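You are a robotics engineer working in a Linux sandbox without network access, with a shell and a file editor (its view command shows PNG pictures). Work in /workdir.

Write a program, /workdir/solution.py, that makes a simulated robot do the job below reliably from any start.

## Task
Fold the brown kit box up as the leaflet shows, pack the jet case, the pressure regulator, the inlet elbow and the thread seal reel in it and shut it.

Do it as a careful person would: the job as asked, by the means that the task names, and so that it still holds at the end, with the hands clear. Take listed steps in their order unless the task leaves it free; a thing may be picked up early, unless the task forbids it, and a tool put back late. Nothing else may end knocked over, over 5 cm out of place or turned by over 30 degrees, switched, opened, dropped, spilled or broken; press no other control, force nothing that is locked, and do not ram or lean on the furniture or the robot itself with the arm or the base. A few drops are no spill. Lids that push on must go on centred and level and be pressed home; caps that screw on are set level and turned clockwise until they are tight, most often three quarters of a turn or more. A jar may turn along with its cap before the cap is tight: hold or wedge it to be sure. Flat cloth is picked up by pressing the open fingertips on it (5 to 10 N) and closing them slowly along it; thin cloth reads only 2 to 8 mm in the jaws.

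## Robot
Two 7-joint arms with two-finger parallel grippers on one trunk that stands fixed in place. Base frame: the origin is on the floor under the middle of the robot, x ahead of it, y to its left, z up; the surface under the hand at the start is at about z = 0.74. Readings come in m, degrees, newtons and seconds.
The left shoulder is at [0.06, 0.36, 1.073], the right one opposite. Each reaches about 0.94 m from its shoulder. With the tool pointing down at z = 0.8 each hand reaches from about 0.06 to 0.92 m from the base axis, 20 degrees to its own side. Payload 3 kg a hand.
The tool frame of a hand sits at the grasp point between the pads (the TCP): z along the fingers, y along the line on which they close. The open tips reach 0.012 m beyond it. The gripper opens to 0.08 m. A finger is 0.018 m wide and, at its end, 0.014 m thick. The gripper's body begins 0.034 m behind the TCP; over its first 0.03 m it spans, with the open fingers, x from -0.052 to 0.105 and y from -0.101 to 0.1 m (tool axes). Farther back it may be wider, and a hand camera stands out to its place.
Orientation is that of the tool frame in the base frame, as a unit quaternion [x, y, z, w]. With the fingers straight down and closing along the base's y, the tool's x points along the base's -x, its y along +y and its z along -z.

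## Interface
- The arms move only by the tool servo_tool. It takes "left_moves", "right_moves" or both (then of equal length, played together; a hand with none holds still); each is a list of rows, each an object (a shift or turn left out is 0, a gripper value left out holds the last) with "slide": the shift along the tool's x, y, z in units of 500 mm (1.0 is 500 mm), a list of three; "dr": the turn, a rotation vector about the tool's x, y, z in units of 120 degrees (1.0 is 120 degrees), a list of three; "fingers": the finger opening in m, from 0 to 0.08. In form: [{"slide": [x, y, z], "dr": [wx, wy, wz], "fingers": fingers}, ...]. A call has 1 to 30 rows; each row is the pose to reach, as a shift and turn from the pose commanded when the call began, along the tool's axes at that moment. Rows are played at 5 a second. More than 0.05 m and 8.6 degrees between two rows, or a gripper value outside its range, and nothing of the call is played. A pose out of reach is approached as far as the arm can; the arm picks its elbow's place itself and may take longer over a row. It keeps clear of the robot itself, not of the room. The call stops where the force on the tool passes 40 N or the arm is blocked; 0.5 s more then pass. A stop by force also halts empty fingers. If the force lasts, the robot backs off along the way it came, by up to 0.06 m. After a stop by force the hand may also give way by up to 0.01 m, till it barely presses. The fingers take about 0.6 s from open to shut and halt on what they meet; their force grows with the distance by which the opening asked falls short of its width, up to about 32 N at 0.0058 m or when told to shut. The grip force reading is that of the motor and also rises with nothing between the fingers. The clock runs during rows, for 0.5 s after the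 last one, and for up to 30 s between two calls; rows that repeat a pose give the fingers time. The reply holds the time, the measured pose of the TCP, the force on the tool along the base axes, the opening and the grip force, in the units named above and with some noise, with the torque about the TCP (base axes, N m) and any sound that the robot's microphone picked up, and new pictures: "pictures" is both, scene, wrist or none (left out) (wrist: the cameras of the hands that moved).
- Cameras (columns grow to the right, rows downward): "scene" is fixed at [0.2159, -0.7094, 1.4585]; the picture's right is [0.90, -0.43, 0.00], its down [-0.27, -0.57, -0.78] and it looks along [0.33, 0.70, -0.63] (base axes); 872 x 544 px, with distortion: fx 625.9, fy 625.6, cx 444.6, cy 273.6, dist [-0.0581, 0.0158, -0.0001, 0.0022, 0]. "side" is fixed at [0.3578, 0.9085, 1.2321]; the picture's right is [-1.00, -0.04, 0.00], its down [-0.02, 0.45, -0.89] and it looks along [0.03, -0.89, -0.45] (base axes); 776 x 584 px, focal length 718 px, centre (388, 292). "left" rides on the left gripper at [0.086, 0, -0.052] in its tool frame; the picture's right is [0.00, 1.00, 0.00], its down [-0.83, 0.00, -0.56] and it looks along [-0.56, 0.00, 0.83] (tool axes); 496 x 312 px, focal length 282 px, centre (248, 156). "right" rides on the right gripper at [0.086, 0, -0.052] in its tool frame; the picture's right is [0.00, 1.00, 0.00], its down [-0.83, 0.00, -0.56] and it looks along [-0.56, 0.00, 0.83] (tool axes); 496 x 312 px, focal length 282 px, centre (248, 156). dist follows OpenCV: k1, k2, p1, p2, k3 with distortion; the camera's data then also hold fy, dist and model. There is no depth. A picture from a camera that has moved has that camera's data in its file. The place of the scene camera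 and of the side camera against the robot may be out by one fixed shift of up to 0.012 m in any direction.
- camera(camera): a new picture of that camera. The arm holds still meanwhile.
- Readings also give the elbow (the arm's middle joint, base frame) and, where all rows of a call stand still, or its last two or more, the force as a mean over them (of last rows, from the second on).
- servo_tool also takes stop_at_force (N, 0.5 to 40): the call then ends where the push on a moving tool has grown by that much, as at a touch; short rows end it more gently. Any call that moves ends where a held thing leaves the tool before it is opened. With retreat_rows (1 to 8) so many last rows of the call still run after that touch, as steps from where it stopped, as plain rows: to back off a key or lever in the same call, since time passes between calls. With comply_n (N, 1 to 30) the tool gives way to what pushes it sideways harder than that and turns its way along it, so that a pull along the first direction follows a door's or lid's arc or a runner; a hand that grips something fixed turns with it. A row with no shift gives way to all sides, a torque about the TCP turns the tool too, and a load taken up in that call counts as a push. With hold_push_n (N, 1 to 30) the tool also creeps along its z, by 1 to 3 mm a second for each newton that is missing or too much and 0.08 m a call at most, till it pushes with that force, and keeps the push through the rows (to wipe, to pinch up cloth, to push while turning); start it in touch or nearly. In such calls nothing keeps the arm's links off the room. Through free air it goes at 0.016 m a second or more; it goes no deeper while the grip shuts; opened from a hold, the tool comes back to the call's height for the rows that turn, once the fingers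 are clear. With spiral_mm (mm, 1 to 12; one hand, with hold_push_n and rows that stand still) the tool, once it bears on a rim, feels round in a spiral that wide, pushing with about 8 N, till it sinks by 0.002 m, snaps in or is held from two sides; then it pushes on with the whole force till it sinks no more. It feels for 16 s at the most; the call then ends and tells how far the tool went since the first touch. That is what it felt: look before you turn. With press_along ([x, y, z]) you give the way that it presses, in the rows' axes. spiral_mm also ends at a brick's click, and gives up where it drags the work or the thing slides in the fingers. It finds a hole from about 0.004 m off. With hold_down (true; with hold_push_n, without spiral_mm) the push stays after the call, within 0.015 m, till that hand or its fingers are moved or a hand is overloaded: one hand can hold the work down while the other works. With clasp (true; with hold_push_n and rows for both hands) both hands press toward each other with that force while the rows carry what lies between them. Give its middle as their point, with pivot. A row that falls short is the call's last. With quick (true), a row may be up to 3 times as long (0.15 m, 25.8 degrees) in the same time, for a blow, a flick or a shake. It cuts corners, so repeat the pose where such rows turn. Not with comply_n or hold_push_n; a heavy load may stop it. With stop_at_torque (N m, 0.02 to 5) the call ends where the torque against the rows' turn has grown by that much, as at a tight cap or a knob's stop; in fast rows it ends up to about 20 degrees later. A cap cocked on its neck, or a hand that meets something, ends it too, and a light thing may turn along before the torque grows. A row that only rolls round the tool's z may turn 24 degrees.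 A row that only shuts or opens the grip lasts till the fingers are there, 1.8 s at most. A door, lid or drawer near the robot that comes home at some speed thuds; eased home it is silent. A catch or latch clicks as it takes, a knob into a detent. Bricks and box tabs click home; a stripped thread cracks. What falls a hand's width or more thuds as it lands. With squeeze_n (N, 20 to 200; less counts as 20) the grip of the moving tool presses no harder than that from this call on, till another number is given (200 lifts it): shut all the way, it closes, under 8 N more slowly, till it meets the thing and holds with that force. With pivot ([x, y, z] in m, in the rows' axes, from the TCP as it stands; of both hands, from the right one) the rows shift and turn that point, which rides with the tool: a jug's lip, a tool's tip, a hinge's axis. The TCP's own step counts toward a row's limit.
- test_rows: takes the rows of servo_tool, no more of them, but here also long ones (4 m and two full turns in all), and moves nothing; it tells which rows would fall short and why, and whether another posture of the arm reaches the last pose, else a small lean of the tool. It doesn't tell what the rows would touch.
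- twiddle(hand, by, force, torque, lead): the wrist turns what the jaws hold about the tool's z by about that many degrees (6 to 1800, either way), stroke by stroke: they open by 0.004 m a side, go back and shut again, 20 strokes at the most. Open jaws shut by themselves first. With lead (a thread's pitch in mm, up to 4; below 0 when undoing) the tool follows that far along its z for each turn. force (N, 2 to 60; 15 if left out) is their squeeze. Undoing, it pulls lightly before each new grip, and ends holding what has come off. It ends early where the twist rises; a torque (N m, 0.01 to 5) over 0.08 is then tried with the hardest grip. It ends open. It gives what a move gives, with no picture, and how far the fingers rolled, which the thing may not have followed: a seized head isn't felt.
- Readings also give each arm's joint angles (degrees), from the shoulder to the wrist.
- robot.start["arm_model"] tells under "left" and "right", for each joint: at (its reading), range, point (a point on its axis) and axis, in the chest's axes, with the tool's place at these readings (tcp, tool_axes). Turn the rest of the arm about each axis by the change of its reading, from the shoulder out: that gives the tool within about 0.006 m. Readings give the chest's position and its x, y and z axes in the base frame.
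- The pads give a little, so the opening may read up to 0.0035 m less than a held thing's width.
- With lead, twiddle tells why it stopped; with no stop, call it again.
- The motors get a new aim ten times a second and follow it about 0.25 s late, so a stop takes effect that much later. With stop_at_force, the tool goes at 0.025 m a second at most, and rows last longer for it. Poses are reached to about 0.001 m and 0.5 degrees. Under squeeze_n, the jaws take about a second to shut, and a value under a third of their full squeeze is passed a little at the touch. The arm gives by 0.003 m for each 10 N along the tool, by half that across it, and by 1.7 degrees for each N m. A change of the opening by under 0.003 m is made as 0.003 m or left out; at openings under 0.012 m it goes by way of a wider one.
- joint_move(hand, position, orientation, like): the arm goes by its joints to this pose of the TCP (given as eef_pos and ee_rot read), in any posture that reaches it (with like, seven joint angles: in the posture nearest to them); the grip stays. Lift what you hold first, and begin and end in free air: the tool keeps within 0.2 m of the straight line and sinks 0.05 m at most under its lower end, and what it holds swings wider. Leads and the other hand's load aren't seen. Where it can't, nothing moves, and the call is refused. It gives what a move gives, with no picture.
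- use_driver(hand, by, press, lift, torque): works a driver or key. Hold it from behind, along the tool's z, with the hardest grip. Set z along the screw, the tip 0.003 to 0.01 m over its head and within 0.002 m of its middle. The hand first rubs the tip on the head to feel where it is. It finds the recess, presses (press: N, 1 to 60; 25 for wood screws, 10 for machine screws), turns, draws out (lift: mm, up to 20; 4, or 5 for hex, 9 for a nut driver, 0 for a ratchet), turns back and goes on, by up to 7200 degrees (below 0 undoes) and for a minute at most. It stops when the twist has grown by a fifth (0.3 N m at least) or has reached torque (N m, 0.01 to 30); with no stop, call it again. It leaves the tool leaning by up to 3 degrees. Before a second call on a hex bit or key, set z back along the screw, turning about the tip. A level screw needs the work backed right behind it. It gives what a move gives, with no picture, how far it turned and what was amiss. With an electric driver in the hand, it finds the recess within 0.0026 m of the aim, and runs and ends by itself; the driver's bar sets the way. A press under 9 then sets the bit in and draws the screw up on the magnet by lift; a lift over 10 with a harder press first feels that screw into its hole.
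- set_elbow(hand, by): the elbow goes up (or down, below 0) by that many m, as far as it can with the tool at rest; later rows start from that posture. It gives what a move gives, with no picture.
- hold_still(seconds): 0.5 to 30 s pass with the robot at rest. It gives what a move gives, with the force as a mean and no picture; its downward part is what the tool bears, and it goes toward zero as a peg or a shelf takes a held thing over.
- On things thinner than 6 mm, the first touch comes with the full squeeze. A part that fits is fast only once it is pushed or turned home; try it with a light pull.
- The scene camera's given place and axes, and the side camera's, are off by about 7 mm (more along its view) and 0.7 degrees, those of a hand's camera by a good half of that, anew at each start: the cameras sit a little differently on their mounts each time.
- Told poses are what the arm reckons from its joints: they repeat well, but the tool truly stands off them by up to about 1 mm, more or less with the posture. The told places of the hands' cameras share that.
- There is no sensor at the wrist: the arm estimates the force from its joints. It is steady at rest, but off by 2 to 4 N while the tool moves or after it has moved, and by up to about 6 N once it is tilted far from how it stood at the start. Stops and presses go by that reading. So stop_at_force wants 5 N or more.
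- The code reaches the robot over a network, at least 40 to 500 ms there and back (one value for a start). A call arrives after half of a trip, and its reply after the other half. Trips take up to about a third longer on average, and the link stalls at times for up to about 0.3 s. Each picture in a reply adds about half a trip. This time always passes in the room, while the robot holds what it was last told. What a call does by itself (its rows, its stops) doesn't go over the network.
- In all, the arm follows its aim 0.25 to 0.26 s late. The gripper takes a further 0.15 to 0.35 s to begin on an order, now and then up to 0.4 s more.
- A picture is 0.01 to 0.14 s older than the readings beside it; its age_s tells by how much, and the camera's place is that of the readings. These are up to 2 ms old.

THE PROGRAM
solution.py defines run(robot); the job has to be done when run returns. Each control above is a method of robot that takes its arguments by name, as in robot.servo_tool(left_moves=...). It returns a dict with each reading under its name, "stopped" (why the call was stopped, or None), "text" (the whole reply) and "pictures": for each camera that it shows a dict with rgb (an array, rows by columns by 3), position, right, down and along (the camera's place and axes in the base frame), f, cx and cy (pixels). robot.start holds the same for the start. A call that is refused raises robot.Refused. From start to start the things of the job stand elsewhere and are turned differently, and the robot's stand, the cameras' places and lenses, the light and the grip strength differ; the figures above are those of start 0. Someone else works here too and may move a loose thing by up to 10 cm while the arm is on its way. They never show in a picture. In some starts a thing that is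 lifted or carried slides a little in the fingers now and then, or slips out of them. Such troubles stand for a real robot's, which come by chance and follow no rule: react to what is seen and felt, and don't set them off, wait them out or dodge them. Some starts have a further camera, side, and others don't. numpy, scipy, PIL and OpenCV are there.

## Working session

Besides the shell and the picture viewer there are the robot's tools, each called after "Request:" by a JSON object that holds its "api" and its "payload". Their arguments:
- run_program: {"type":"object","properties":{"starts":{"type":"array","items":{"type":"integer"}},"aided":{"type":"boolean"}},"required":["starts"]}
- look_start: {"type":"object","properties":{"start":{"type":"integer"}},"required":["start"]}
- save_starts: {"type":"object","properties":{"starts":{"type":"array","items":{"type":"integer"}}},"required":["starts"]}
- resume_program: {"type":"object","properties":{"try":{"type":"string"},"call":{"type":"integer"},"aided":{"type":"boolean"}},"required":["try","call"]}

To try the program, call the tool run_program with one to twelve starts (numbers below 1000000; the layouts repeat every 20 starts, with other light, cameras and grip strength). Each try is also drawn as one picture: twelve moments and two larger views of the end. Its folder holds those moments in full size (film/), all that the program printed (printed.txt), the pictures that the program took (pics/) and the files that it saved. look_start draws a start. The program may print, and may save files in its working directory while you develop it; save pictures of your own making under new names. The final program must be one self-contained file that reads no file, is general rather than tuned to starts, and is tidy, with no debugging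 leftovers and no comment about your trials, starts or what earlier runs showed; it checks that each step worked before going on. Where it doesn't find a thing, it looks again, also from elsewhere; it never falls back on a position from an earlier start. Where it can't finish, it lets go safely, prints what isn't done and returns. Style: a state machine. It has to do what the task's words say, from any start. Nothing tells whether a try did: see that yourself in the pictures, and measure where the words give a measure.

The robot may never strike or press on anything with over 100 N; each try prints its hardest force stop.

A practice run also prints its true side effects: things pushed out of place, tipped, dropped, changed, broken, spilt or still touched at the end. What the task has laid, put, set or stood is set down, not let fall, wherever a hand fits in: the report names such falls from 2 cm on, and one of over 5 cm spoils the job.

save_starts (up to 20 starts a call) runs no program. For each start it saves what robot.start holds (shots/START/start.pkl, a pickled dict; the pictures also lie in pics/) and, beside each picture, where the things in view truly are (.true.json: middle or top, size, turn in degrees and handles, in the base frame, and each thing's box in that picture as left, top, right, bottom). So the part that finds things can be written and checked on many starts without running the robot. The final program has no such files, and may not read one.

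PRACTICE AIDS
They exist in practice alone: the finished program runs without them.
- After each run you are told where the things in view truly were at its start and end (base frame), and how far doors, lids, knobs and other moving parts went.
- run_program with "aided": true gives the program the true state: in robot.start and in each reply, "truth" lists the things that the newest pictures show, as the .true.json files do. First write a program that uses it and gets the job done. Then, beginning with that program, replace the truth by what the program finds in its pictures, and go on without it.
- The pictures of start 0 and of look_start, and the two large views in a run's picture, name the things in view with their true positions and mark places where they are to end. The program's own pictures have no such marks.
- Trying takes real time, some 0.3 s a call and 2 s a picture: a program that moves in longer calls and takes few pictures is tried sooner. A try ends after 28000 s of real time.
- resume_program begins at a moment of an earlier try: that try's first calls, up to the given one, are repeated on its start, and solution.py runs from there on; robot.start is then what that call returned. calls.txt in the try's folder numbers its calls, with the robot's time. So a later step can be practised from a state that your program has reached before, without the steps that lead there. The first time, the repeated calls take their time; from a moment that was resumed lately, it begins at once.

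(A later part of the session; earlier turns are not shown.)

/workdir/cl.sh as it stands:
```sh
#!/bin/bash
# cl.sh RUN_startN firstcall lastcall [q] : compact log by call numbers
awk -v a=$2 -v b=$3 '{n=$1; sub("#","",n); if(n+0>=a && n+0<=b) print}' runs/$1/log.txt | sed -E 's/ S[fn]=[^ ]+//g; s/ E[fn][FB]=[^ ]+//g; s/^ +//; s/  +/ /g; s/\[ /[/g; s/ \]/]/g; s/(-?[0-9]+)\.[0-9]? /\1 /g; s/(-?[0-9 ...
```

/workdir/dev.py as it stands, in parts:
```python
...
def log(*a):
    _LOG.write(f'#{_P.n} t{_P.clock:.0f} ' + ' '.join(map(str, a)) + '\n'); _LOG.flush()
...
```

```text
truly, at the start (base frame, m): brown kit box middle [0.464, -0.205, 0.741], turned 12.0 degrees; jet case middle [0.557, -0.441, 0.75], turned -37.0 degrees; brown kit box inside top [0.464, -0.204, 0.742], turned 12.0 degrees; pressure regulator middle [0.636, -0.524, 0.751], turned -25.0 degrees; inlet elbow middle [0.367, 0.133, 0.75], turned 15.0 degrees; thread seal reel middle [0.689, -0.032, 0.749], turned -25.0 degrees; brown kit box right lid wing middle [0.53, 0.019, 0.741], turned to 0.0 degrees (shut 90.0, open 0.0); brown kit box right back ear middle [0.561, -0.079, 0.741], turned to 0.0 degrees (shut 90.0, open 0.0); brown kit box right side middle [0.583, -0.18, 0.741], turned to 0.0 degrees (shut 90.0, open 0.0); brown kit box lid middle [0.422, -0.007, 0.741], turned to 0.0 degrees (shut 90.0, open 0.0); brown kit box inner wall middle [0.498, -0.361, 0.741], turned to -0.0 degrees (shut 90.0, open 0.0); brown kit box back wall middle [0.443, -0.104, 0.741], turned to -0.0 degrees (shut 90.0, open 0.0); brown kit box lid flap middle [0.402, 0.085, 0.741], turned to 0.0 degrees (shut 90.0, open 0.0); brown kit box wall top middle [0.492, -0.334, 0.741], turned to -0.0 degrees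 (shut 90.0, open 0.0); brown kit box left front ear middle [0.368, -0.333, 0.741], turned to -0.0 degrees (shut 90.0, open 0.0); brown kit box front wall middle [0.486, -0.307, 0.741], turned to -0.0 degrees (shut 90.0, open 0.0)
truly, at the end (base frame, m): brown kit box middle [0.537, -0.06, 0.741], turned 1.0 degrees; jet case middle [0.489, -0.082, 0.752], turned 2.0 degrees; brown kit box inside top [0.537, -0.058, 0.742], turned 1.0 degrees; pressure regulator middle [0.578, -0.08, 0.753], turned 2.0 degrees; inlet elbow middle [0.498, -0.02, 0.753], turned 0.0 degrees; thread seal reel middle [0.574, -0.023, 0.751], turned -40.0 degrees; brown kit box wall top middle [0.537, -0.135, 0.792], turned to 89.4 degrees (shut 90.0, open 0.0); brown kit box left front ear middle [0.47, -0.136, 0.767], turned to 89.6 degrees (shut 90.0, open 0.0); brown kit box front wall middle [0.537, -0.138, 0.767], turned to 89.4 degrees (shut 90.0, open 0.0); brown kit box inner wall middle [0.537, -0.132, 0.767], turned to 89.8 degrees (shut 90.0, open 0.0); brown kit box lid flap middle [0.537, -0.128, 0.771], turned to 87.3 degrees (shut 90.0, open 0.0); brown kit box right front ear middle [0.605, -0.134, 0.767], turned to 89.6 degrees (shut 90.0, open 0.0); brown kit box lid middle [0.537, -0.053, 0.792], turned to 92.4 degrees (shut 90.0, open 0.0)
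truly, parts that move: brown kit box right lid wing turns from 90 (shut) to 0 (open) degrees: 0 at the start, 0 to 171.7 on the way, 98 at the end; brown kit box right back ear turns from 90 (shut) to 0 (open) degrees: 0 at the start, -45.9 to 155.5 on the way, 89.5 at the end; brown kit box right side turns from 90 (shut) to 0 (open) degrees: 0 at the start, 0 to 155.7 on the way, 89.2 at the end; brown kit box lid turns from 90 (shut) to 0 (open) degrees: 0 at the start, -4.5 to 92.4 on the way, 92.4 at the end; brown kit box inner wall turns from 90 (shut) to 0 (open) degrees: -0 at the start, -0 to 105.2 on the way, 89.8 at the end; brown kit box back wall turns from 90 (shut) to 0 (open) degrees: -0 at the start, -2.9 to 90.5 on the way, 87.6 at the end; brown kit box lid flap turns from 90 (shut) to 0 (open) degrees: 0 at the start, -0.2 to 104.3 on the way, 87.3 at the end; brown kit box wall top turns from 90 (shut) to 0 (open) degrees: -0 at the start, -0 to 98.1 on the way, 89.4 at the end
The box is folded, packed and shut.

start 32: the program ran to its end; ended at 1073 s after 548 calls; force stops 0; side effects: kit box back is still touched; picture: runs/076_start32/film.png
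truly, at the start (base frame, m): brown kit box middle [0.515, -0.04, 0.741], turned 21.0 degrees; jet case middle [0.528, -0.348, 0.75], turned -160.0 degrees; brown kit box inside top [0.514, -0.038, 0.742], turned 21.0 degrees; pressure regulator middle [0.638, -0.358, 0.751], turned 165.0 degrees; inlet elbow middle [0.447, 0.483, 0.75], turned -104.0 degrees; thread seal reel middle [0.704, 0.37, 0.749], turned -82.0 degrees; brown kit box right lid wing middle [0.547, 0.192, 0.741], turned to 0.0 degrees (shut 90.0, open 0.0); brown kit box right back ear middle [0.592, 0.099, 0.741], turned to 0.0 degrees (shut 90.0, open 0.0); brown kit box lid middle [0.444, 0.15, 0.741], turned to -0.0 degrees (shut 90.0, open 0.0); brown kit box lid flap middle [0.41, 0.239, 0.741], turned to 0.0 degrees (shut 90.0, open 0.0); brown kit box back wall middle [0.478, 0.057, 0.741], turned to -0.0 degrees (shut 90.0, open 0.0); brown kit box inner wall middle [0.571, -0.189, 0.741], turned to -0.0 degrees (shut 90.0, open 0.0); brown kit box wall top middle [0.561, -0.163, 0.741], turned to -0.0 degrees (shut 90.0, open 0.0); brown kit box front wall middle [0.551, -0.137, 0.741], turned to -0.0 degrees (shut 90.0, open 0.0); brown kit box right side middle [0.629, 0.003, 0.741], turned to 0.0 degrees (shut 90.0, open 0.0); brown kit box left front ear middle [0.438, -0.18, 0.741], turned to -0.0 degrees (shut 90.0, open 0.0)
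truly, at the end (base frame, m): brown kit box middle [0.538, -0.059, 0.741], turned 1.0 degrees; jet case middle [0.522, -0.402, 0.75], turned 180.0 degrees; brown kit box inside top [0.538, -0.057, 0.742], turned 1.0 degrees; pressure regulator middle [0.637, -0.402, 0.751], turned 179.0 degrees; inlet elbow middle [0.447, 0.483, 0.75], turned -104.0 degrees; thread seal reel middle [0.704, 0.37, 0.749], turned -82.0 degrees; brown kit box back wall middle [0.537, 0.045, 0.741], turned to -0.1 degrees (shut 90.0, open 0.0); brown kit box lid middle [0.535, 0.144, 0.742], turned to 0.4 degrees (shut 90.0, open 0.0); brown kit box right back ear middle [0.606, 0.018, 0.767], turned to 89.9 degrees (shut 90.0, open 0.0); brown kit box left back ear middle [0.468, 0.016, 0.767], turned to 89.9 degrees (shut 90.0, open 0.0); brown kit box inner wall middle [0.541, -0.207, 0.77], turned to 1.4 degrees (shut 90.0, open 0.0); brown kit box wall top middle [0.541, -0.189, 0.749], turned to 40.8 degrees (shut 90.0, open 0.0); brown kit box front wall middle [0.54, -0.162, 0.744], turned to 6.4 degrees (shut 90.0, open 0.0); brown kit box right front ear middle [0.607, -0.136, 0.767], turned to 83.6 degrees (shut 90.0, open 0.0); brown kit box left front ear middle [0.472, -0.138, 0.767], turned to 83.3 degrees (shut 90.0, open 0.0); brown kit box left lid wing middle [0.423, 0.145, 0.742], turned to 0.2 degrees (shut 90.0, open 0.0)
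truly, parts that move: brown kit box right lid wing turns from 90 (shut) to 0 (open) degrees: 0 at the start, 0 to 0.2 on the way, 0.2 at the end; brown kit box right back ear turns from 90 (shut) to 0 (open) degrees: 0 at the start, -57.4 to 155.6 on the way, 89.9 at the end; brown kit box lid turns from 90 (shut) to 0 (open) degrees: -0 at the start, -0.1 to 0.6 on the way, 0.4 at the end; brown kit box lid flap turns from 90 (shut) to 0 (open) degrees: 0 at the start, 0 to 0.3 on the way, 0.1 at the end; brown kit box back wall turns from 90 (shut) to 0 (open) degrees: -0 at the start, -0.8 to 0.3 on the way, -0.1 at the end; brown kit box inner wall turns from 90 (shut) to 0 (open) degrees: -0 at the start, -0.9 to 3 on the way, 1.4 at the end; brown kit box wall top turns from 90 (shut) to 0 (open) degrees: -0 at the start, -0 to 55.3 on the way, 40.8 at the end; brown kit box front wall turns from 90 (shut) to 0 (open) degrees: -0 at the start, -0.2 to 7.1 on the way, 6.4 at the end
the front wall: the front wall does not come up
the front wall: the front wall does not come up
the front wall: the front wall does not come up
the front wall: the front wall does not come up
the front wall: the front wall does not come up
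stopped by harness ['front_wall', 'front_wall', 'front_wall', 'front_wall', 'front_wall', 'front_wall']

start 33: the program ran to its end; ended at 943 s after 501 calls; force stops 0; side effects: none; picture: runs/076_start33/film.png
truly, at the start (base frame, m): brown kit box middle [0.565, -0.047, 0.741], turned 10.0 degrees; jet case middle [0.357, -0.238, 0.75], turned 70.0 degrees; brown kit box inside top [0.565, -0.045, 0.742], turned 10.0 degrees; pressure regulator middle [0.691, -0.398, 0.751], turned 170.0 degrees; inlet elbow middle [0.355, 0.31, 0.75], turned 160.0 degrees; thread seal reel middle [0.546, 0.339, 0.749], turned 58.0 degrees; brown kit box inner wall middle [0.593, -0.204, 0.741], turned to -0.0 degrees (shut 90.0, open 0.0); brown kit box wall top middle [0.588, -0.176, 0.741], turned to -0.0 degrees (shut 90.0, open 0.0); brown kit box right lid wing middle [0.639, 0.175, 0.741], turned to 0.0 degrees (shut 90.0, open 0.0); brown kit box lid flap middle [0.513, 0.246, 0.741], turned to 0.0 degrees (shut 90.0, open 0.0); brown kit box front wall middle [0.583, -0.149, 0.741], turned to -0.0 degrees (shut 90.0, open 0.0); brown kit box lid middle [0.53, 0.153, 0.741], turned to 0.0 degrees (shut 90.0, open 0.0); brown kit box right front ear middle [0.703, -0.128, 0.741], turned to -0.0 degrees (shut 90.0, open 0.0); brown kit box right back ear middle [0.666, 0.076, 0.741], turned to 0.0 degrees (shut 90.0, open 0.0); brown kit box left front ear middle [0.463, -0.171, 0.741], turned to -0.0 degrees (shut 90.0, open 0.0); brown kit box back wall middle [0.547, 0.055, 0.741], turned to -0.0 degrees (shut 90.0, open 0.0)
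truly, at the end (base frame, m): brown kit box middle [0.526, -0.057, 0.741], turned 1.0 degrees; jet case middle [0.483, -0.079, 0.752], turned 1.0 degrees; brown kit box inside top [0.526, -0.055, 0.742], turned 1.0 degrees; pressure regulator middle [0.571, -0.076, 0.753], turned -179.0 degrees; inlet elbow middle [0.486, -0.02, 0.753], turned 92.0 degrees; thread seal reel middle [0.561, -0.019, 0.751], turned 29.0 degrees; brown kit box wall top middle [0.528, -0.132, 0.791], turned to 95.6 degrees (shut 90.0, open 0.0); brown kit box left front ear middle [0.461, -0.134, 0.766], turned to 89.6 degrees (shut 90.0, open 0.0); brown kit box front wall middle [0.528, -0.135, 0.767], turned to 89.5 degrees (shut 90.0, open 0.0); brown kit box lid flap middle [0.528, -0.125, 0.775], turned to 88.6 degrees (shut 90.0, open 0.0); brown kit box inner wall middle [0.528, -0.129, 0.766], turned to 83.5 degrees (shut 90.0, open 0.0); brown kit box right front ear middle [0.595, -0.131, 0.766], turned to 89.6 degrees (shut 90.0, open 0.0); brown kit box lid middle [0.526, -0.05, 0.794], turned to 90.8 degrees (shut 90.0, open 0.0)
truly, parts that move: brown kit box inner wall turns from 90 (shut) to 0 (open) degrees: -0 at the start, -0 to 101.3 on the way, 83.5 at the end; brown kit box wall top turns from 90 (shut) to 0 (open) degrees: -0 at the start, -0 to 97.7 on the way, 95.6 at the end; brown kit box right lid wing turns from 90 (shut) to 0 (open) degrees: 0 at the start, 0 to 172 on the way, 98.2 at the end; brown kit box lid flap turns from 90 (shut) to 0 (open) degrees: 0 at the start, -0.2 to 109.6 on the way, 88.6 at the end; brown kit box front wall turns from 90 (shut) to 0 (open) degrees: -0 at the start, -0.2 to 90.3 on the way, 89.5 at the end; brown kit box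 lid turns from 90 (shut) to 0 (open) degrees: 0 at the start, -4.4 to 90.8 on the way, 90.8 at the end; brown kit box right front ear turns from 90 (shut) to 0 (open) degrees: -0 at the start, -66.1 to 152 on the way, 89.6 at the end; brown kit box right back ear turns from 90 (shut) to 0 (open) degrees: 0 at the start, -66.4 to 155.3 on the way, 89.5 at the end
The box is folded, packed and shut.

start 38: the program ran to its end; ended at 839 s after 475 calls; force stops 0; side effects: none; picture: runs/076_start38/film.png
truly, at the start (base frame, m): brown kit box middle [0.464, -0.23, 0.741], turned 28.0 degrees; jet case middle [0.382, -0.484, 0.75], turned 137.0 degrees; brown kit box inside top [0.463, -0.229, 0.742], turned 28.0 degrees; pressure regulator middle [0.541, -0.635, 0.751], turned -130.0 degrees; inlet elbow middle [0.619, 0.165, 0.75], turned 48.0 degrees; thread seal reel middle [0.59, 0.058, 0.749], turned 83.0 degrees; leaflet middle [0.786, -0.174, 0.873], turned -82.0 degrees; brown kit box left front ear middle [0.405, -0.379, 0.741], turned to -0.0 degrees (shut 90.0, open 0.0); brown kit box right back ear middle [0.523, -0.083, 0.741], turned to 0.0 degrees (shut 90.0, open 0.0); brown kit box inner wall middle [0.538, -0.371, 0.741], turned to -0.0 degrees (shut 90.0, open 0.0); brown kit box wall top middle [0.525, -0.347, 0.741], turned to -0.0 degrees (shut 90.0, open 0.0); brown kit box front wall middle [0.512, -0.322, 0.741], turned to -0.0 degrees (shut 90.0, open 0.0); brown kit box right lid wing middle [0.466, 0.004, 0.741], turned to 0.0 degrees (shut 90.0, open 0.0); brown kit box right side middle [0.571, -0.173, 0.741], turned to 0.0 degrees (shut 90.0, open 0.0); brown kit box left side middle [0.356, -0.287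, 0.741], turned to 0.0 degrees (shut 90.0, open 0.0); brown kit box right front ear middle [0.62, -0.266, 0.741], turned to -0.0 degrees (shut 90.0, open 0.0)
truly, at the end (base frame, m): brown kit box middle [0.44, -0.062, 0.741], turned 0.0 degrees; jet case middle [0.396, -0.084, 0.752], turned 180.0 degrees; brown kit box inside top [0.44, -0.06, 0.742], turned 0.0 degrees; pressure regulator middle [0.483, -0.085, 0.753], turned 179.0 degrees; inlet elbow middle [0.401, -0.027, 0.753], turned -2.0 degrees; thread seal reel middle [0.478, -0.024, 0.751], turned 53.0 degrees; brown kit box wall top middle [0.439, -0.137, 0.792], turned to 88.3 degrees (shut 90.0, open 0.0); brown kit box front wall middle [0.439, -0.14, 0.767], turned to 89.4 degrees (shut 90.0, open 0.0); brown kit box right front ear middle [0.506, -0.138, 0.766], turned to 89.6 degrees (shut 90.0, open 0.0); brown kit box inner wall middle [0.439, -0.134, 0.767], turned to 90.8 degrees (shut 90.0, open 0.0); brown kit box lid flap middle [0.439, -0.13, 0.771], turned to 87.5 degrees (shut 90.0, open 0.0); brown kit box left front ear middle [0.373, -0.137, 0.766], turned to 89.6 degrees (shut 90.0, open 0.0); brown kit box lid middle [0.44, -0.056, 0.792], turned to 92.2 degrees (shut 90.0, open 0.0); leaflet middle [0.786, -0.174, 0.873], turned -82.0 degrees
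truly, parts that move: brown kit box left front ear turns from 90 (shut) to 0 (open) degrees: -0 at the start, -53.4 to 152.2 on the way, 89.6 at the end; brown kit box right back ear turns from 90 (shut) to 0 (open) degrees: 0 at the start, -45.7 to 155.5 on the way, 89.5 at the end; brown kit box inner wall turns from 90 (shut) to 0 (open) degrees: -0 at the start, -0 to 108.9 on the way, 90.8 at the end; brown kit box wall top turns from 90 (shut) to 0 (open) degrees: -0 at the start, -0 to 93.9 on the way, 88.3 at the end; brown kit box front wall turns from 90 (shut) to 0 (open) degrees: -0 at the start, -0.2 to 89.9 on the way, 89.4 at the end; brown kit box right lid wing turns from 90 (shut) to 0 (open) degrees: 0 at the start, 0 to 172 on the way, 99 at the end; brown kit box right side turns from 90 (shut) to 0 (open) degrees: 0 at the start, 0 to 155.8 on the way, 90.6 at the end; brown kit box left side turns from 90 (shut) to 0 (open) degrees: 0 at the start, 0 to 158.2 on the way, 90.4 at the end
The box is folded, packed and shut.

start 39: the program ran to its end; ended at 955 s after 539 calls; force stops 0; side effects: none; picture: runs/076_start39/film.png
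truly, at the start (base frame, m): brown kit box middle [0.506, -0.206, 0.741], turned 36.0 degrees; jet case middle [0.638, -0.438, 0.75], turned 139.0 degrees; brown kit box inside top [0.505, -0.204, 0.742], turned 36.0 degrees; pressure regulator middle [0.777, -0.405, 0.751], turned 4.0 degrees; inlet elbow middle [0.428, 0.152, 0.75], turned 69.0 degrees; thread seal reel middle [0.457, 0.273, 0.749], turned -101.0 degrees; brown kit box left front ear middle [0.468, -0.361, 0.741], turned to -0.0 degrees (shut 90.0, open 0.0); brown kit box front wall middle [0.566, -0.29, 0.741], turned to -0.0 degrees (shut 90.0, open 0.0); brown kit box left side middle [0.407, -0.276, 0.741], turned to 0.0 degrees (shut 90.0, open 0.0); brown kit box wall top middle [0.583, -0.313, 0.741], turned to -0.0 degrees (shut 90.0, open 0.0); brown kit box inner wall middle [0.599, -0.335, 0.741], turned to -0.0 degrees (shut 90.0, open 0.0); brown kit box lid flap middle [0.333, 0.036, 0.741], turned to 0.0 degrees (shut 90.0, open 0.0); brown kit box right lid wing middle [0.477, 0.027, 0.741], turned to 0.0 degrees (shut 90.0, open 0.0); brown kit box left back ear middle [0.347, -0.192, 0.741], turned to 0.0 degrees (shut 90.0, open 0.0); brown kit box lid middle [0.388, -0.041, 0.741], turned to 0.0 degrees (shut 90.0, open 0.0); brown kit box right front ear middle [0.666, -0.22, 0.741], turned to -0.0 degrees (shut 90.0, open 0.0)
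truly, at the end (base frame, m): brown kit box middle [0.547, -0.056, 0.741], turned 1.0 degrees; jet case middle [0.502, -0.079, 0.752], turned -178.0 degrees; brown kit box inside top [0.547, -0.055, 0.742], turned 1.0 degrees; pressure regulator middle [0.591, -0.076, 0.753], turned 1.0 degrees; inlet elbow middle [0.508, -0.022, 0.753], turned 0.0 degrees; thread seal reel middle [0.582, -0.018, 0.751], turned -129.0 degrees; brown kit box wall top middle [0.549, -0.132, 0.792], turned to 90.6 degrees (shut 90.0, open 0.0); brown kit box left front ear middle [0.482, -0.133, 0.767], turned to 89.6 degrees (shut 90.0, open 0.0); brown kit box front wall middle [0.549, -0.134, 0.767], turned to 89.4 degrees (shut 90.0, open 0.0); brown kit box inner wall middle [0.549, -0.128, 0.767], turned to 88.6 degrees (shut 90.0, open 0.0); brown kit box lid flap middle [0.549, -0.124, 0.77], turned to 87.0 degrees (shut 90.0, open 0.0); brown kit box right front ear middle [0.616, -0.13, 0.767], turned to 89.6 degrees (shut 90.0, open 0.0)
truly, parts that move: brown kit box left front ear turns from 90 (shut) to 0 (open) degrees: -0 at the start, -55 to 152.3 on the way, 89.6 at the end; brown kit box front wall turns from 90 (shut) to 0 (open) degrees: -0 at the start, -0.2 to 90 on the way, 89.4 at the end; brown kit box left side turns from 90 (shut) to 0 (open) degrees: 0 at the start, 0 to 158.6 on the way, 89.7 at the end; brown kit box wall top turns from 90 (shut) to 0 (open) degrees: -0 at the start, -0 to 98 on the way, 90.6 at the end; brown kit box inner wall turns from 90 (shut) to 0 (open) degrees: -0 at the start, -0 to 109.2 on the way, 88.6 at the end; brown kit box lid flap turns from 90 (shut) to 0 (open) degrees: 0 at the start, -0.2 to 104.3 on the way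, 87 at the end; brown kit box right lid wing turns from 90 (shut) to 0 (open) degrees: 0 at the start, 0 to 172 on the way, 97.1 at the end; brown kit box left back ear turns from 90 (shut) to 0 (open) degrees: 0 at the start, -55.3 to 156.6 on the way, 89.5 at the end
the near side: a side does not stay up
The box is folded, packed and shut.

start 41: the program ran to its end; ended at 967 s after 515 calls; force stops 0; side effects: none; picture: runs/076_start41/film.png
truly, at the start (base frame, m): brown kit box middle [0.457, -0.109, 0.741], turned 25.0 degrees; jet case middle [0.373, -0.407, 0.75], turned 147.0 degrees; brown kit box inside top [0.456, -0.107, 0.742], turned 25.0 degrees; pressure regulator middle [0.473, -0.433, 0.751], turned -29.0 degrees; inlet elbow middle [0.452, 0.286, 0.75], turned -82.0 degrees; thread seal reel middle [0.605, 0.2, 0.749], turned -133.0 degrees; leaflet middle [0.782, -0.008, 0.873], turned -90.0 degrees; brown kit box inner wall middle [0.523, -0.253, 0.741], turned to -0.0 degrees (shut 90.0, open 0.0); brown kit box right back ear middle [0.524, 0.036, 0.741], turned to 0.0 degrees (shut 90.0, open 0.0); brown kit box wall top middle [0.512, -0.228, 0.741], turned to -0.0 degrees (shut 90.0, open 0.0); brown kit box right lid wing middle [0.472, 0.125, 0.741], turned to 0.0 degrees (shut 90.0, open 0.0); brown kit box front wall middle [0.5, -0.203, 0.741], turned to -0.0 degrees (shut 90.0, open 0.0); brown kit box right side middle [0.567, -0.058, 0.741], turned to 0.0 degrees (shut 90.0, open 0.0); brown kit box left front ear middle [0.39, -0.254, 0.741], turned to -0.0 degrees (shut 90.0, open 0.0); brown kit box right front ear middle [0.611, -0.152, 0.741], turned to -0.0 degrees (shut 90.0, open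 0.0); brown kit box back wall middle [0.413, -0.015, 0.741], turned to -0.0 degrees (shut 90.0, open 0.0)
truly, at the end (base frame, m): brown kit box middle [0.466, -0.055, 0.741], turned 1.0 degrees; jet case middle [0.42, -0.076, 0.752], turned 180.0 degrees; brown kit box inside top [0.466, -0.054, 0.742], turned 1.0 degrees; pressure regulator middle [0.509, -0.076, 0.753], turned -1.0 degrees; inlet elbow middle [0.427, -0.017, 0.753], turned -176.0 degrees; thread seal reel middle [0.503, -0.015, 0.751], turned -161.0 degrees; brown kit box wall top middle [0.467, -0.131, 0.792], turned to 91.5 degrees (shut 90.0, open 0.0); brown kit box front wall middle [0.467, -0.133, 0.767], turned to 89.4 degrees (shut 90.0, open 0.0); brown kit box inner wall middle [0.467, -0.127, 0.767], turned to 87.7 degrees (shut 90.0, open 0.0); brown kit box lid flap middle [0.467, -0.123, 0.77], turned to 87.2 degrees (shut 90.0, open 0.0); brown kit box right front ear middle [0.534, -0.13, 0.767], turned to 89.6 degrees (shut 90.0, open 0.0); brown kit box left front ear middle [0.4, -0.131, 0.767], turned to 89.6 degrees (shut 90.0, open 0.0); brown kit box lid middle [0.466, -0.049, 0.792], turned to 92.5 degrees (shut 90.0, open 0.0)
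truly, parts that move: brown kit box inner wall turns from 90 (shut) to 0 (open) degrees: -0 at the start, -0 to 108.7 on the way, 87.7 at the end; brown kit box right back ear turns from 90 (shut) to 0 (open) degrees: 0 at the start, -54.5 to 155.6 on the way, 89.4 at the end; brown kit box wall top turns from 90 (shut) to 0 (open) degrees: -0 at the start, -0 to 98 on the way, 91.5 at the end; brown kit box right lid wing turns from 90 (shut) to 0 (open) degrees: 0 at the start, 0 to 170.9 on the way, 97.6 at the end; brown kit box front wall turns from 90 (shut) to 0 (open) degrees: -0 at the start, -0.2 to 89.9 on the way, 89.4 at the end; brown kit box right side turns from 90 (shut) to 0 (open) degrees: 0 at the start, 0 to 158.3 on the way, 89.4 at the end; brown kit box left front ear turns from 90 (shut) to 0 (open) degrees: -0 at the start, -50.6 to 152.2 on the way, 89.6 at the end; brown kit box right front ear turns from 90 (shut) to 0 (open) degrees: -0 at the start, -54.2 to 151.7 on the way, 89.6 at the end
the near side: a side does not stay up
The box is folded, packed and shut.

start 42: the program ran to its end; ended at 985 s after 535 calls; force stops 0; side effects: none; picture: runs/076_start42/film.png
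truly, at the start (base frame, m): brown kit box middle [0.559, -0.165, 0.741], turned -7.0 degrees; jet case middle [0.438, -0.383, 0.75], turned 7.0 degrees; brown kit box inside top [0.559, -0.164, 0.742], turned -7.0 degrees; pressure regulator middle [0.588, -0.544, 0.751], turned 115.0 degrees; inlet elbow middle [0.442, 0.221, 0.75], turned -62.0 degrees; thread seal reel middle [0.591, 0.226, 0.749], turned -168.0 degrees; brown kit box left lid wing middle [0.472, 0.052, 0.741], turned to 0.0 degrees (shut 90.0, open 0.0); brown kit box left back ear middle [0.45, -0.049, 0.741], turned to 0.0 degrees (shut 90.0, open 0.0); brown kit box lid middle [0.582, 0.036, 0.741], turned to 0.0 degrees (shut 90.0, open 0.0); brown kit box back wall middle [0.571, -0.062, 0.741], turned to -0.0 degrees (shut 90.0, open 0.0); brown kit box lid flap middle [0.594, 0.13, 0.741], turned to 0.0 degrees (shut 90.0, open 0.0); brown kit box inner wall middle [0.54, -0.323, 0.741], turned to -0.0 degrees (shut 90.0, open 0.0); brown kit box left side middle [0.438, -0.151, 0.741], turned to 0.0 degrees (shut 90.0, open 0.0); brown kit box right lid wing middle [0.694, 0.026, 0.741], turned to 0.0 degrees (shut 90.0, open 0.0); brown kit box wall top middle [0.543, -0.296, 0.741], turned to -0.0 degrees (shut 90.0, open 0.0); brown kit box right back ear middle [0.691, -0.077, 0.741], turned to 0.0 degrees (shut 90.0, open 0.0)
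truly, at the end (base frame, m): brown kit box middle [0.543, -0.053, 0.741], turned 0.0 degrees; jet case middle [0.498, -0.075, 0.752], turned 0.0 degrees; brown kit box inside top [0.543, -0.051, 0.742], turned 0.0 degrees; pressure regulator middle [0.586, -0.075, 0.753], turned 0.0 degrees; inlet elbow middle [0.503, -0.015, 0.753], turned -94.0 degrees; thread seal reel middle [0.579, -0.016, 0.751], turned 162.0 degrees; brown kit box wall top middle [0.544, -0.128, 0.792], turned to 90.6 degrees (shut 90.0, open 0.0); brown kit box left front ear middle [0.476, -0.128, 0.767], turned to 89.6 degrees (shut 90.0, open 0.0); brown kit box front wall middle [0.544, -0.131, 0.767], turned to 89.4 degrees (shut 90.0, open 0.0); brown kit box inner wall middle [0.544, -0.125, 0.767], turned to 88.6 degrees (shut 90.0, open 0.0); brown kit box lid flap middle [0.544, -0.121, 0.771], turned to 87.4 degrees (shut 90.0, open 0.0); brown kit box right front ear middle [0.611, -0.128, 0.766], turned to 89.6 degrees (shut 90.0, open 0.0)
truly, parts that move: brown kit box left lid wing turns from 90 (shut) to 0 (open) degrees: 0 at the start, 0 to 170.8 on the way, 97 at the end; brown kit box left back ear turns from 90 (shut) to 0 (open) degrees: 0 at the start, -59 to 156 on the way, 89.5 at the end; brown kit box lid turns from 90 (shut) to 0 (open) degrees: 0 at the start, -4.4 to 92.4 on the way, 92.4 at the end; brown kit box back wall turns from 90 (shut) to 0 (open) degrees: -0 at the start, -1.4 to 90.5 on the way, 87.6 at the end; brown kit box lid flap turns from 90 (shut) to 0 (open) degrees: 0 at the start, -0.2 to 104.4 on the way, 87.4 at the end; brown kit box inner wall turns from 90 (shut) to 0 (open) degrees: -0 at the start, -0 to 108.9 on the way, 88.6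 at the end; brown kit box left side turns from 90 (shut) to 0 (open) degrees: 0 at the start, 0 to 159.6 on the way, 89.7 at the end; brown kit box right lid wing turns from 90 (shut) to 0 (open) degrees: 0 at the start, 0 to 171.9 on the way, 97.5 at the end
making room: stopped in row 5 (left hand): the held thing left the tool; the commanded pose is now the measured one
packing: stopped in row 15 (right hand): the held thing left the tool; the commanded pose is now the measured one
The box is folded, packed and shut.

start 44: the program ran to its end; ended at 877 s after 481 calls; force stops 0; side effects: none; picture: runs/076_start44/film.png
truly, at the start (base frame, m): brown kit box middle [0.463, -0.148, 0.741], turned 12.0 degrees; jet case middle [0.46, -0.501, 0.75], turned 100.0 degrees; brown kit box inside top [0.462, -0.146, 0.742], turned 12.0 degrees; pressure regulator middle [0.597, -0.509, 0.751], turned -10.0 degrees; inlet elbow middle [0.523, 0.218, 0.75], turned 110.0 degrees; thread seal reel middle [0.634, 0.121, 0.749], turned 136.0 degrees; brown kit box left front ear middle [0.366, -0.276, 0.741], turned to -0.0 degrees (shut 90.0, open 0.0); brown kit box inner wall middle [0.497, -0.303, 0.741], turned to -0.0 degrees (shut 90.0, open 0.0); brown kit box wall top middle [0.491, -0.276, 0.741], turned to -0.0 degrees (shut 90.0, open 0.0); brown kit box lid middle [0.419, 0.05, 0.741], turned to 0.0 degrees (shut 90.0, open 0.0); brown kit box front wall middle [0.485, -0.249, 0.741], turned to -0.0 degrees (shut 90.0, open 0.0); brown kit box back wall middle [0.44, -0.047, 0.741], turned to -0.0 degrees (shut 90.0, open 0.0); brown kit box left lid wing middle [0.309, 0.029, 0.741], turned to 0.0 degrees (shut 90.0, open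 0.0); brown kit box lid flap middle [0.399, 0.143, 0.741], turned to 0.0 degrees (shut 90.0, open 0.0); brown kit box right lid wing middle [0.528, 0.077, 0.741], turned to 0.0 degrees (shut 90.0, open 0.0); brown kit box left side middle [0.344, -0.174, 0.741], turned to 0.0 degrees (shut 90.0, open 0.0)
truly, at the end (base frame, m): brown kit box middle [0.52, -0.057, 0.741], turned 2.0 degrees; jet case middle [0.474, -0.079, 0.752], turned 2.0 degrees; brown kit box inside top [0.52, -0.055, 0.742], turned 2.0 degrees; pressure regulator middle [0.561, -0.077, 0.753], turned 2.0 degrees; inlet elbow middle [0.479, -0.023, 0.753], turned 94.0 degrees; thread seal reel middle [0.555, -0.017, 0.751], turned 108.0 degrees; brown kit box wall top middle [0.523, -0.132, 0.792], turned to 91.4 degrees (shut 90.0, open 0.0); brown kit box left front ear middle [0.455, -0.135, 0.767], turned to 89.6 degrees (shut 90.0, open 0.0); brown kit box front wall middle [0.523, -0.135, 0.767], turned to 89.4 degrees (shut 90.0, open 0.0); brown kit box inner wall middle [0.523, -0.129, 0.767], turned to 87.8 degrees (shut 90.0, open 0.0); brown kit box lid flap middle [0.522, -0.125, 0.771], turned to 87.3 degrees (shut 90.0, open 0.0); brown kit box right front ear middle [0.59, -0.129, 0.767], turned to 89.6 degrees (shut 90.0, open 0.0); brown kit box lid middle [0.519, -0.05, 0.792], turned to 92.4 degrees (shut 90.0, open 0.0)
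truly, parts that move: brown kit box left front ear turns from 90 (shut) to 0 (open) degrees: -0 at the start, -54.7 to 152.2 on the way, 89.6 at the end; brown kit box inner wall turns from 90 (shut) to 0 (open) degrees: -0 at the start, -0 to 102.7 on the way, 87.8 at the end; brown kit box wall top turns from 90 (shut) to 0 (open) degrees: -0 at the start, -0 to 97.6 on the way, 91.4 at the end; brown kit box lid turns from 90 (shut) to 0 (open) degrees: 0 at the start, -4.4 to 92.4 on the way, 92.4 at the end; brown kit box front wall turns from 90 (shut) to 0 (open) degrees: -0 at the start, -0.2 to 90.2 on the way, 89.4 at the end; brown kit box back wall turns from 90 (shut) to 0 (open) degrees: -0 at the start, -0.4 to 90.5 on the way, 87.6 at the end; brown kit box left lid wing turns from 90 (shut) to 0 (open) degrees: 0 at the start, 0 to 171.6 on the way, 96.9 at the end; brown kit box lid flap turns from 90 (shut) to 0 (open) degrees: 0 at the start, -0.2 to 110.5 on the way, 87.3 at the end
The box is folded, packed and shut.

start 45: the program ran to its end; ended at 858 s after 487 calls; force stops 2, the hardest at 40 N; side effects: none; picture: runs/076_start45/film.png
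truly, at the start (base frame, m): brown kit box middle [0.448, -0.161, 0.741], turned -17.0 degrees; jet case middle [0.675, -0.449, 0.75], turned 84.0 degrees; brown kit box inside top [0.448, -0.16, 0.742], turned -17.0 degrees; pressure regulator middle [0.484, -0.418, 0.751], turned 88.0 degrees; inlet elbow middle [0.373, 0.216, 0.75], turned -85.0 degrees; thread seal reel middle [0.536, 0.203, 0.749], turned -136.0 degrees; brown kit box inner wall middle [0.401, -0.314, 0.741], turned to -0.0 degrees (shut 90.0, open 0.0); brown kit box right front ear middle [0.533, -0.297, 0.741], turned to -0.0 degrees (shut 90.0, open 0.0); brown kit box wall top middle [0.409, -0.287, 0.741], turned to -0.0 degrees (shut 90.0, open 0.0); brown kit box front wall middle [0.418, -0.26, 0.741], turned to -0.0 degrees (shut 90.0, open 0.0); brown kit box lid flap middle [0.534, 0.123, 0.741], turned to 0.0 degrees (shut 90.0, open 0.0); brown kit box right lid wing middle [0.615, 0.003, 0.741], turned to 0.0 degrees (shut 90.0, open 0.0); brown kit box lid middle [0.507, 0.032, 0.741], turned to 0.0 degrees (shut 90.0, open 0.0); brown kit box right side middle [0.564, -0.197, 0.741], turned to 0.0 degrees (shut 90.0, open 0.0); brown kit box left front ear middle [0.301, -0.226, 0.741], turned to -0.0 degrees (shut 90.0, open 0.0); brown kit box right back ear middle [0.594, -0.098, 0.741], turned to 0.0 degrees (shut 90.0, open 0.0)
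truly, at the end (base frame, m): brown kit box middle [0.488, -0.063, 0.741], turned 1.0 degrees; jet case middle [0.675, -0.449, 0.75], turned 84.0 degrees; brown kit box inside top [0.488, -0.062, 0.743], turned 1.0 degrees; pressure regulator middle [0.484, -0.418, 0.751], turned 88.0 degrees; inlet elbow middle [0.429, 0.382, 0.75], turned -85.0 degrees; thread seal reel middle [0.542, 0.382, 0.749], turned -106.0 degrees; brown kit box inner wall middle [0.49, -0.213, 0.769], turned to 2.4 degrees (shut 90.0, open 0.0); brown kit box lid flap middle [0.484, 0.234, 0.741], turned to 0.2 degrees (shut 90.0, open 0.0); brown kit box wall top middle [0.49, -0.194, 0.749], turned to 36.9 degrees (shut 90.0, open 0.0); brown kit box front wall middle [0.489, -0.166, 0.744], turned to 6.3 degrees (shut 90.0, open 0.0); brown kit box left front ear middle [0.421, -0.143, 0.767], turned to 82.0 degrees (shut 90.0, open 0.0); brown kit box right front ear middle [0.557, -0.142, 0.767], turned to 82.0 degrees (shut 90.0, open 0.0); brown kit box lid middle [0.485, 0.139, 0.741], turned to 0.0 degrees (shut 90.0, open 0.0); brown kit box left lid wing middle [0.374, 0.141, 0.741], turned to 0.2 degrees (shut 90.0, open 0.0); brown kit box right lid wing middle [0.597, 0.144, 0.741], turned to 0.3 degrees (shut 90.0, open 0.0)
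truly, parts that move: brown kit box inner wall turns from 90 (shut) to 0 (open) degrees: -0 at the start, -0.5 to 4.2 on the way, 2.4 at the end; brown kit box right front ear turns from 90 (shut) to 0 (open) degrees: -0 at the start, -45.7 to 151.6 on the way, 82 at the end; brown kit box wall top turns from 90 (shut) to 0 (open) degrees: -0 at the start, -0 to 57.6 on the way, 36.9 at the end; brown kit box front wall turns from 90 (shut) to 0 (open) degrees: -0 at the start, -0.2 to 9.2 on the way, 6.3 at the end; brown kit box lid flap turns from 90 (shut) to 0 (open) degrees: 0 at the start, 0 to 0.3 on the way, 0.2 at the end; brown kit box right lid wing turns from 90 (shut) to 0 (open) degrees: 0 at the start, 0 to 0.3 on the way, 0.3 at the end; brown kit box lid turns from 90 (shut) to 0 (open) degrees: 0 at the start, -0.1 to 2.4 on the way, 0 at the end; brown kit box right side turns from 90 (shut) to 0 (open) degrees: 0 at the start, 0 to 155.9 on the way, 88.1 at the end
the front wall: the front wall does not come up
the front wall: stopped in row 7 (left hand): the force on the tool passed its limit at 40 N (the readings are from after the stop); the commanded pose is now the measured one
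the front wall: the front wall does not come up
the front wall: stopped in row 2 (left hand): the force on the tool passed its limit at 40 N (the readings are from after the stop); the commanded pose is now the measured one
the front wall: the front wall does not come up
the front wall: the front wall does not come up
Not done: the front wall, locking the front wall, the back wall, the wings, the flap, packing, raising the lid, shutting the lid, checking the lid
```

```bash
cd /workdir; for r in 076_start32 076_start45 076_start44; do n=$(grep -E "STATE front_wall" runs/$r/log.txt | head -1 | sed -E 's/#([0-9]+).*/\1/'); echo $r; N=34 W=130 ./cl.sh $r $((n+3)) $((n+30)); done
```

```text
076_start32
#187 fit n290 sh0.000 (0.538,-0.059,1.2) err(-0.5,0.7,0.2) tilt0
#188 s l [-5 164 120] F[-3 -2 -0] w79
#189 s l [-0 122 45] F[-3 -3 0] w79
#190 s l [0 122 17] F[-8 -1 16] w79
#191 s r [-0 -200 181] F[-0 0 0] w0
#192 fit n134 sh0.004 (0.538,-0.062,0.9) err(0.2,-2.0,-0.1) tilt0 front=2
#193 s r [-0 -152 25] F[0 -0 1] w79
#194 s r [0 -149 13] F[-1 -3 6] w80
#195 s r [0 -141 13] F[-0 -6 6] w80
#196 s r [0 -141 13] F[-1 -10 6] w80
#197 s r [-0 -24 82] F[-0 -0 1] w79 FW=5 WT=41
#199 s r [-0 -118 118] F[-0 1 -0] w79
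#200 s r [-0 -199 181] F[0 0 0] w0
#201 fit n159 sh0.000 (0.538,-0.062,0.9) err(0.3,-2.4,-0.1) tilt0 front=10 top=31 inner=3/-1
#202 s r [-0 -135 69] F[-0 0 0] w80
#203 s r [-0 -132 56] F[-0 -0 0] w80
#204 s r [0 -124 56] F[-0 -1 1] w80
#205 s r [-0 -121 56] F[0 -2 1] w80 WT=44
#206 s r [-0 -119 56] F[-0 -2 1] w80 WT=47
#207 s r [-0 -117 56] F[-0 -2 1] w80 IW=2 WT=50
#208 s r [-0 -25 82] F[-0 0 0] w80 WT=41
#210 s r [-0 -118 118] F[-1 0 0] w80
#211 s r [-0 -199 181] F[-0 -0 1] w0
#212 fit n154 sh0.000 (0.538,-0.062,0.9) err(0.3,-2.2,-0.1) tilt0 front=8 top=42 inner=-3/1
#213 s r [-0 -133 70] F[0 0 0] w80
#214 s r [-0 -129 57] F[-0 -0 0] w80
076_start45
#184 fit n269 sh0.000 (0.485,-0.060,1.1) err(-0.7,-0.7,0.1) tilt0 front=2/1
#185 s l [-4 164 120] F[2 1 0] w79
#186 s l [0 123 44] F[1 1 -0] w79
#187 s l [0 123 17] F[-0 1 12] w79
#188 s l [0 123 17] F[-0 1 15] w79
#189 s r [-0 -199 182] F[1 0 -0] w0
#190 fit n142 sh0.004 (0.485,-0.062,1.3) err(-0.7,-2.5,0.3) tilt0 front=4
#191 s r [-0 -151 27] F[2 -0 2] w79
#192 s r [-0 -152 25] F[2 1 2] w79
#193 s r [0 -149 14] F[-0 -3 7] w80
#194 s r [0 -141 14] F[0 -3 5] w79
#195 s r [0 -139 14] F[0 -7 6] w80
#196 s r [0 -139 13] F[1 -11 6] w80
#197 s r [-0 -26 82] F[1 -0 1] w79 FW=6 WT=41
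#199 s r [-0 -118 118] F[0 2 0] w79
#200 s r [0 -200 180] F[0 2 1] w0
#201 s r [-0 -199 182] F[0 1 1] w0
#202 fit n148 sh0.000 (0.485,-0.062,1.2) err(-1.1,-2.6,0.2) tilt0 front=10 top=41 inner=-4/0
#203 s r [-0 -133 72] F[1 2 1] w79
#204 s r [0 -129 59] F[-0 0 2] w79
#205 s r [0 -121 59] F[0 1 3] w79
#206 s r [0 -118 59] F[1 1 3] w79 IW=2 WT=44
#207 s r [-0 -115 59] F[1 1 3] w80 WT=48
#208 s r [0 -112 59] F[1 0 2] w79 WT=51
#209 s r [0 -24 84] F[-0 0 0] w79 WT=42
#211 s r [-0 -118 119] F[0 1 1] w79
076_start44
#184 fit n286 sh0.000 (0.513,-0.058,1.8) err(-0.4,0.7,-0.2) tilt0
#185 s l [-5 163 120] F[0 0 0] w79
#186 s l [-0 123 45] F[0 0 -1] w79
#187 s l [-0 122 17] F[-0 0 12] w79
#188 s l [-0 122 17] F[-1 1 14] w79
#189 s r [-0 -199 182] F[0 1 -0] w0
#190 fit n139 sh0.005 (0.512,-0.062,1.6) err(-0.6,-2.5,-0.4) tilt0 front=4
#191 s r [0 -152 26] F[0 -0 0] w79
#192 s r [-0 -148 14] F[-0 -2 2] w79
#193 s r [-0 -140 14] F[1 -3 2] w79
#194 s r [0 -140 14] F[2 -10 3] w79
#195 s r [-0 -25 84] F[1 -2 2] w79 IW=12 WT=82 FW=53 LS=86
#197 s r [-0 -117 119] F[1 1 -2] w79 IW=1 WT=42 FW=24
#198 s r [-0 -200 182] F[0 0 -1] w0 RS=87
#199 fit n170 sh0.000 (0.513,-0.062,1.8) err(-0.5,-2.9,-0.2) tilt0 front=25 top=91 inner=76/1
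#199 STATE roll_over
#200 s r [-0 -195 49] F[0 -0 -0] w60
#201 s r [0 -61 52] F[2 -0 2] w52 WT=83 IW=9 FW=90 LFE=95 RFE=95
#202 s l [0 126 24] F[-1 0 -2] w79
#203 s r [0 -70 22] F[-0 0 3] w23 B[0.513, -0.065, 0.741]2 IW=63 WT=98 LFE=90 RFE=90 LS=90
#204 s r [-0 -71 22] F[1 -0 -0] w21 IW=68 WT=94
#205 s r [0 -72 22] F[0 -0 2] w18 IW=81 WT=85
#206 s r [0 -74 21] F[0 0 0] w12 IW=103 WT=72 RS=90
#206 txt ['stopped in row 1 (right hand): the held thing left the tool; the commanded pose is now the measured one']
#207 s l [0 126 24] F[0 1 -2] w79
#208 s r [0 -74 21] F[0 0 2] w12
#209 s r [0 -74 21] F[0 0 -0] w7 B[0.512, -0.061, 0.742]2 WT=80
#211 s r [0 -74 21] F[0 0 -0] w14 IW=100
```

```bash
cd /workdir; cat > tmp/ears.py <<'E'
import re,glob,sys
for f in sum([sorted(glob.glob(f'runs/{r}_*/log.txt')) for r in sys.argv[1:]],[]):
    st=None; V={}; o=f.split('/')[1]; done=set(); n=0; t0=None
    for l in open(f):
        m=re.search(r'STATE (\w+)',l)
        if m:
            if m[1]=='front_wall' and 'fw' not in done: done.add('fw'); o+=' ears '+str([V.get(k) for k in ('LFE','RFE','LBE','RBE','LS','RS')])
            if m[1]=='roll_over' and 'ro' not in done: done.add('ro'); o+=f" strokes {n} FW{V.get('FW')} WT{V.get('WT')}"
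            if m[1]=='back_wall' and 'bw' not in done: done.add('bw'); o+=f" locked FW{V.get('FW')} WT{V.get('WT')} IW{V.get('IW')} clicks {cl}"
            st=m[1]; cl=0
        if st=='front_wall' and re.search(r'\[ *-?[0-9.]+ +-2\d\.\d +8\d\.',l): n+=1
        if 'heard' in l and st: cl+=l.count('click')
        if l.startswith('   '):
            for k,v in re.findall(r' ([A-Z]+)=(-?\d+)',l): V[k]=int(v)
    print(o)
E
python3 tmp/ears.py 072 076; n=$(grep -E "STATE roll_over" runs/076_start33/log.txt | head -1 | sed -E 's/#([0-9]+).*/\1/'); N=34 W=130 ./cl.sh 076_start33 $((n)) $((n+28))
```

```text
072_start20 ears [84, 84, 90, -33, 91, 90] strokes 0 FW23 WT45 locked FW90 WT87 IW92 clicks 2
072_start23 ears [83, 84, 90, 90, 90, 91] strokes 1 FW23 WT42 locked FW89 WT89 IW90 clicks 2
072_start26 ears [83, 83, 91, 90, 91, 91] strokes 1 FW24 WT42 locked FW91 WT87 IW92 clicks 2
072_start27 ears [84, 84, 91, 91, 90, 90] strokes 1 FW24 WT42 locked FW89 WT96 IW84 clicks 2
072_start29 ears [84, 84, 90, 90, 92, 91] strokes 1 FW25 WT43 locked FW89 WT85 IW94 clicks 2
072_start31 ears [83, 83, 90, 91, 90, 90] strokes 1 FW25 WT41 locked FW90 WT96 IW84 clicks 0
072_start32 ears [84, 84, 91, 90, 85, 90] strokes 1 FW23 WT43 locked FW90 WT85 IW94 clicks 2
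072_start33 ears [84, 84, 91, 90, 88, 91] strokes 0 FW24 WT42
072_start38 ears [83, 83, 90, 90, 90, 90] strokes 1 FW24 WT42 locked FW90 WT90 IW89 clicks 0
072_start39 ears [84, 84, 90, 90, 90, 90] strokes 1 FW25 WT41 locked FW90 WT95 IW84 clicks 0
076_start20 ears [84, 84, 90, 91, 92, 92] strokes 1 FW24 WT43 locked FW90 WT88 IW91 clicks 2
076_start26 ears [83, 83, 91, 90, 91, 91] strokes 1 FW24 WT42 locked FW90 WT89 IW91 clicks 2
076_start27 ears [84, 84, 91, 91, 91, 90] strokes 1 FW24 WT43 locked FW90 WT88 IW91 clicks 2
076_start31 ears [83, 83, 91, 90, 91, 89] strokes 1 FW24 WT40 locked FW90 WT88 IW91 clicks 2
076_start32 ears [84, 84, 90, 90, 91, 91]
076_start33 ears [84, 84, 91, 90, 90, 92] strokes 0 FW22 WT43 locked FW90 WT89 IW90 clicks 2
076_start38 ears [83, 83, 90, 90, 89, 88] strokes 1 FW24 WT43 locked FW88 WT89 IW91 clicks 2
076_start39 ears [83, 83, 91, 90, 90, 90] strokes 1 FW24 WT42 locked FW90 WT90 IW90 clicks 2
076_start41 ears [83, 84, 91, 90, 89, 90] strokes 1 FW24 WT42 locked FW89 WT88 IW90 clicks 2
076_start42 ears [84, 84, 90, 90, 90, 92] strokes 1 FW26 WT41 locked FW89 WT90 IW91 clicks 2
076_start44 ears [83, 84, 90, 90, 89, 91] strokes 1 FW24 WT42 locked FW90 WT89 IW91 clicks 2
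076_start45 ears [83, 82, 90, 90, 90, 89]
#212 fit n266 sh0.000 (0.520,-0.060,0.9) err(-0.7,-2.1,-0.1) tilt0 front=24 top=35 inner=11/2
#212 STATE roll_over
#213 s r [0 -193 47] F[-2 2 0] w59
#214 s r [0 -61 52] F[-2 0 3] w51 WT=82 IW=10 FW=90 LFE=96 RFE=96
#215 s l [-1 124 26] F[-2 0 -2] w79
#216 s r [0 -69 23] F[-0 1 5] w22 IW=63 WT=98 LFE=90 RFE=90 LS=90
#217 s r [0 -70 23] F[-1 3 4] w21
#218 s r [1 -71 23] F[-1 1 4] w19 IW=75 WT=89
#219 s r [0 -72 23] F[-1 2 5] w15 IW=90 WT=79
#220 s r [0 -73 23] F[-4 0 6] w7 IW=101
#222 s r [-0 -73 23] F[-3 0 1] w9
#223 s r [0 -73 19] F[-2 1 3] w9 IW=97 WT=82
#224 s r [0 -73 19] F[-3 0 6] w9 IW=95 WT=84 RS=90
#224 txt ['heard: click, click']
#225 s r [0 -73 19] F[-5 0 11] w9
#226 s r [0 -73 19] F[-7 -0 16] w9
#227 s r [0 -73 18] F[-9 -1 21] w9 IW=90 WT=89
#228 s r [0 -73 18] F[-8 -0 25] w9
#229 s r [0 -74 18] F[-2 0 3] w30
#230 s r [0 -199 172] F[-1 1 -0] w0
#231 s r [0 -201 181] F[-1 1 -0] w0
#232 fit n167 sh0.000 (0.520,-0.058,0.9) err(-1.0,-0.2,-0.1) tilt0 front=86 top=90/90 inner=90
#232 STATE back_wall
#233 s l [-15 255 154] F[-0 0 -1] w0
#233 s r [-14 -170 174] F[-1 1 0] w0
#234 s l [-20 279 172] F[0 0 -1] w0
#234 s r [-19 -160 172] F[-1 1 1] w0
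#236 fit n327 sh0.000 (0.519,-0.058,0.9) err(-1.8,0.3,-0.1) tilt0 front=86/89 top=88/90 inner=91/89 flap=-3/0
#237 s r [-11 71 122] F[-1 1 0] w79
#238 s r [-8 154 46] F[-1 1 -0] w79
#239 s r [-9 153 45] F[-0 0 1] w79
#240 s r [-9 153 17] F[-6 -1 13] w79
```

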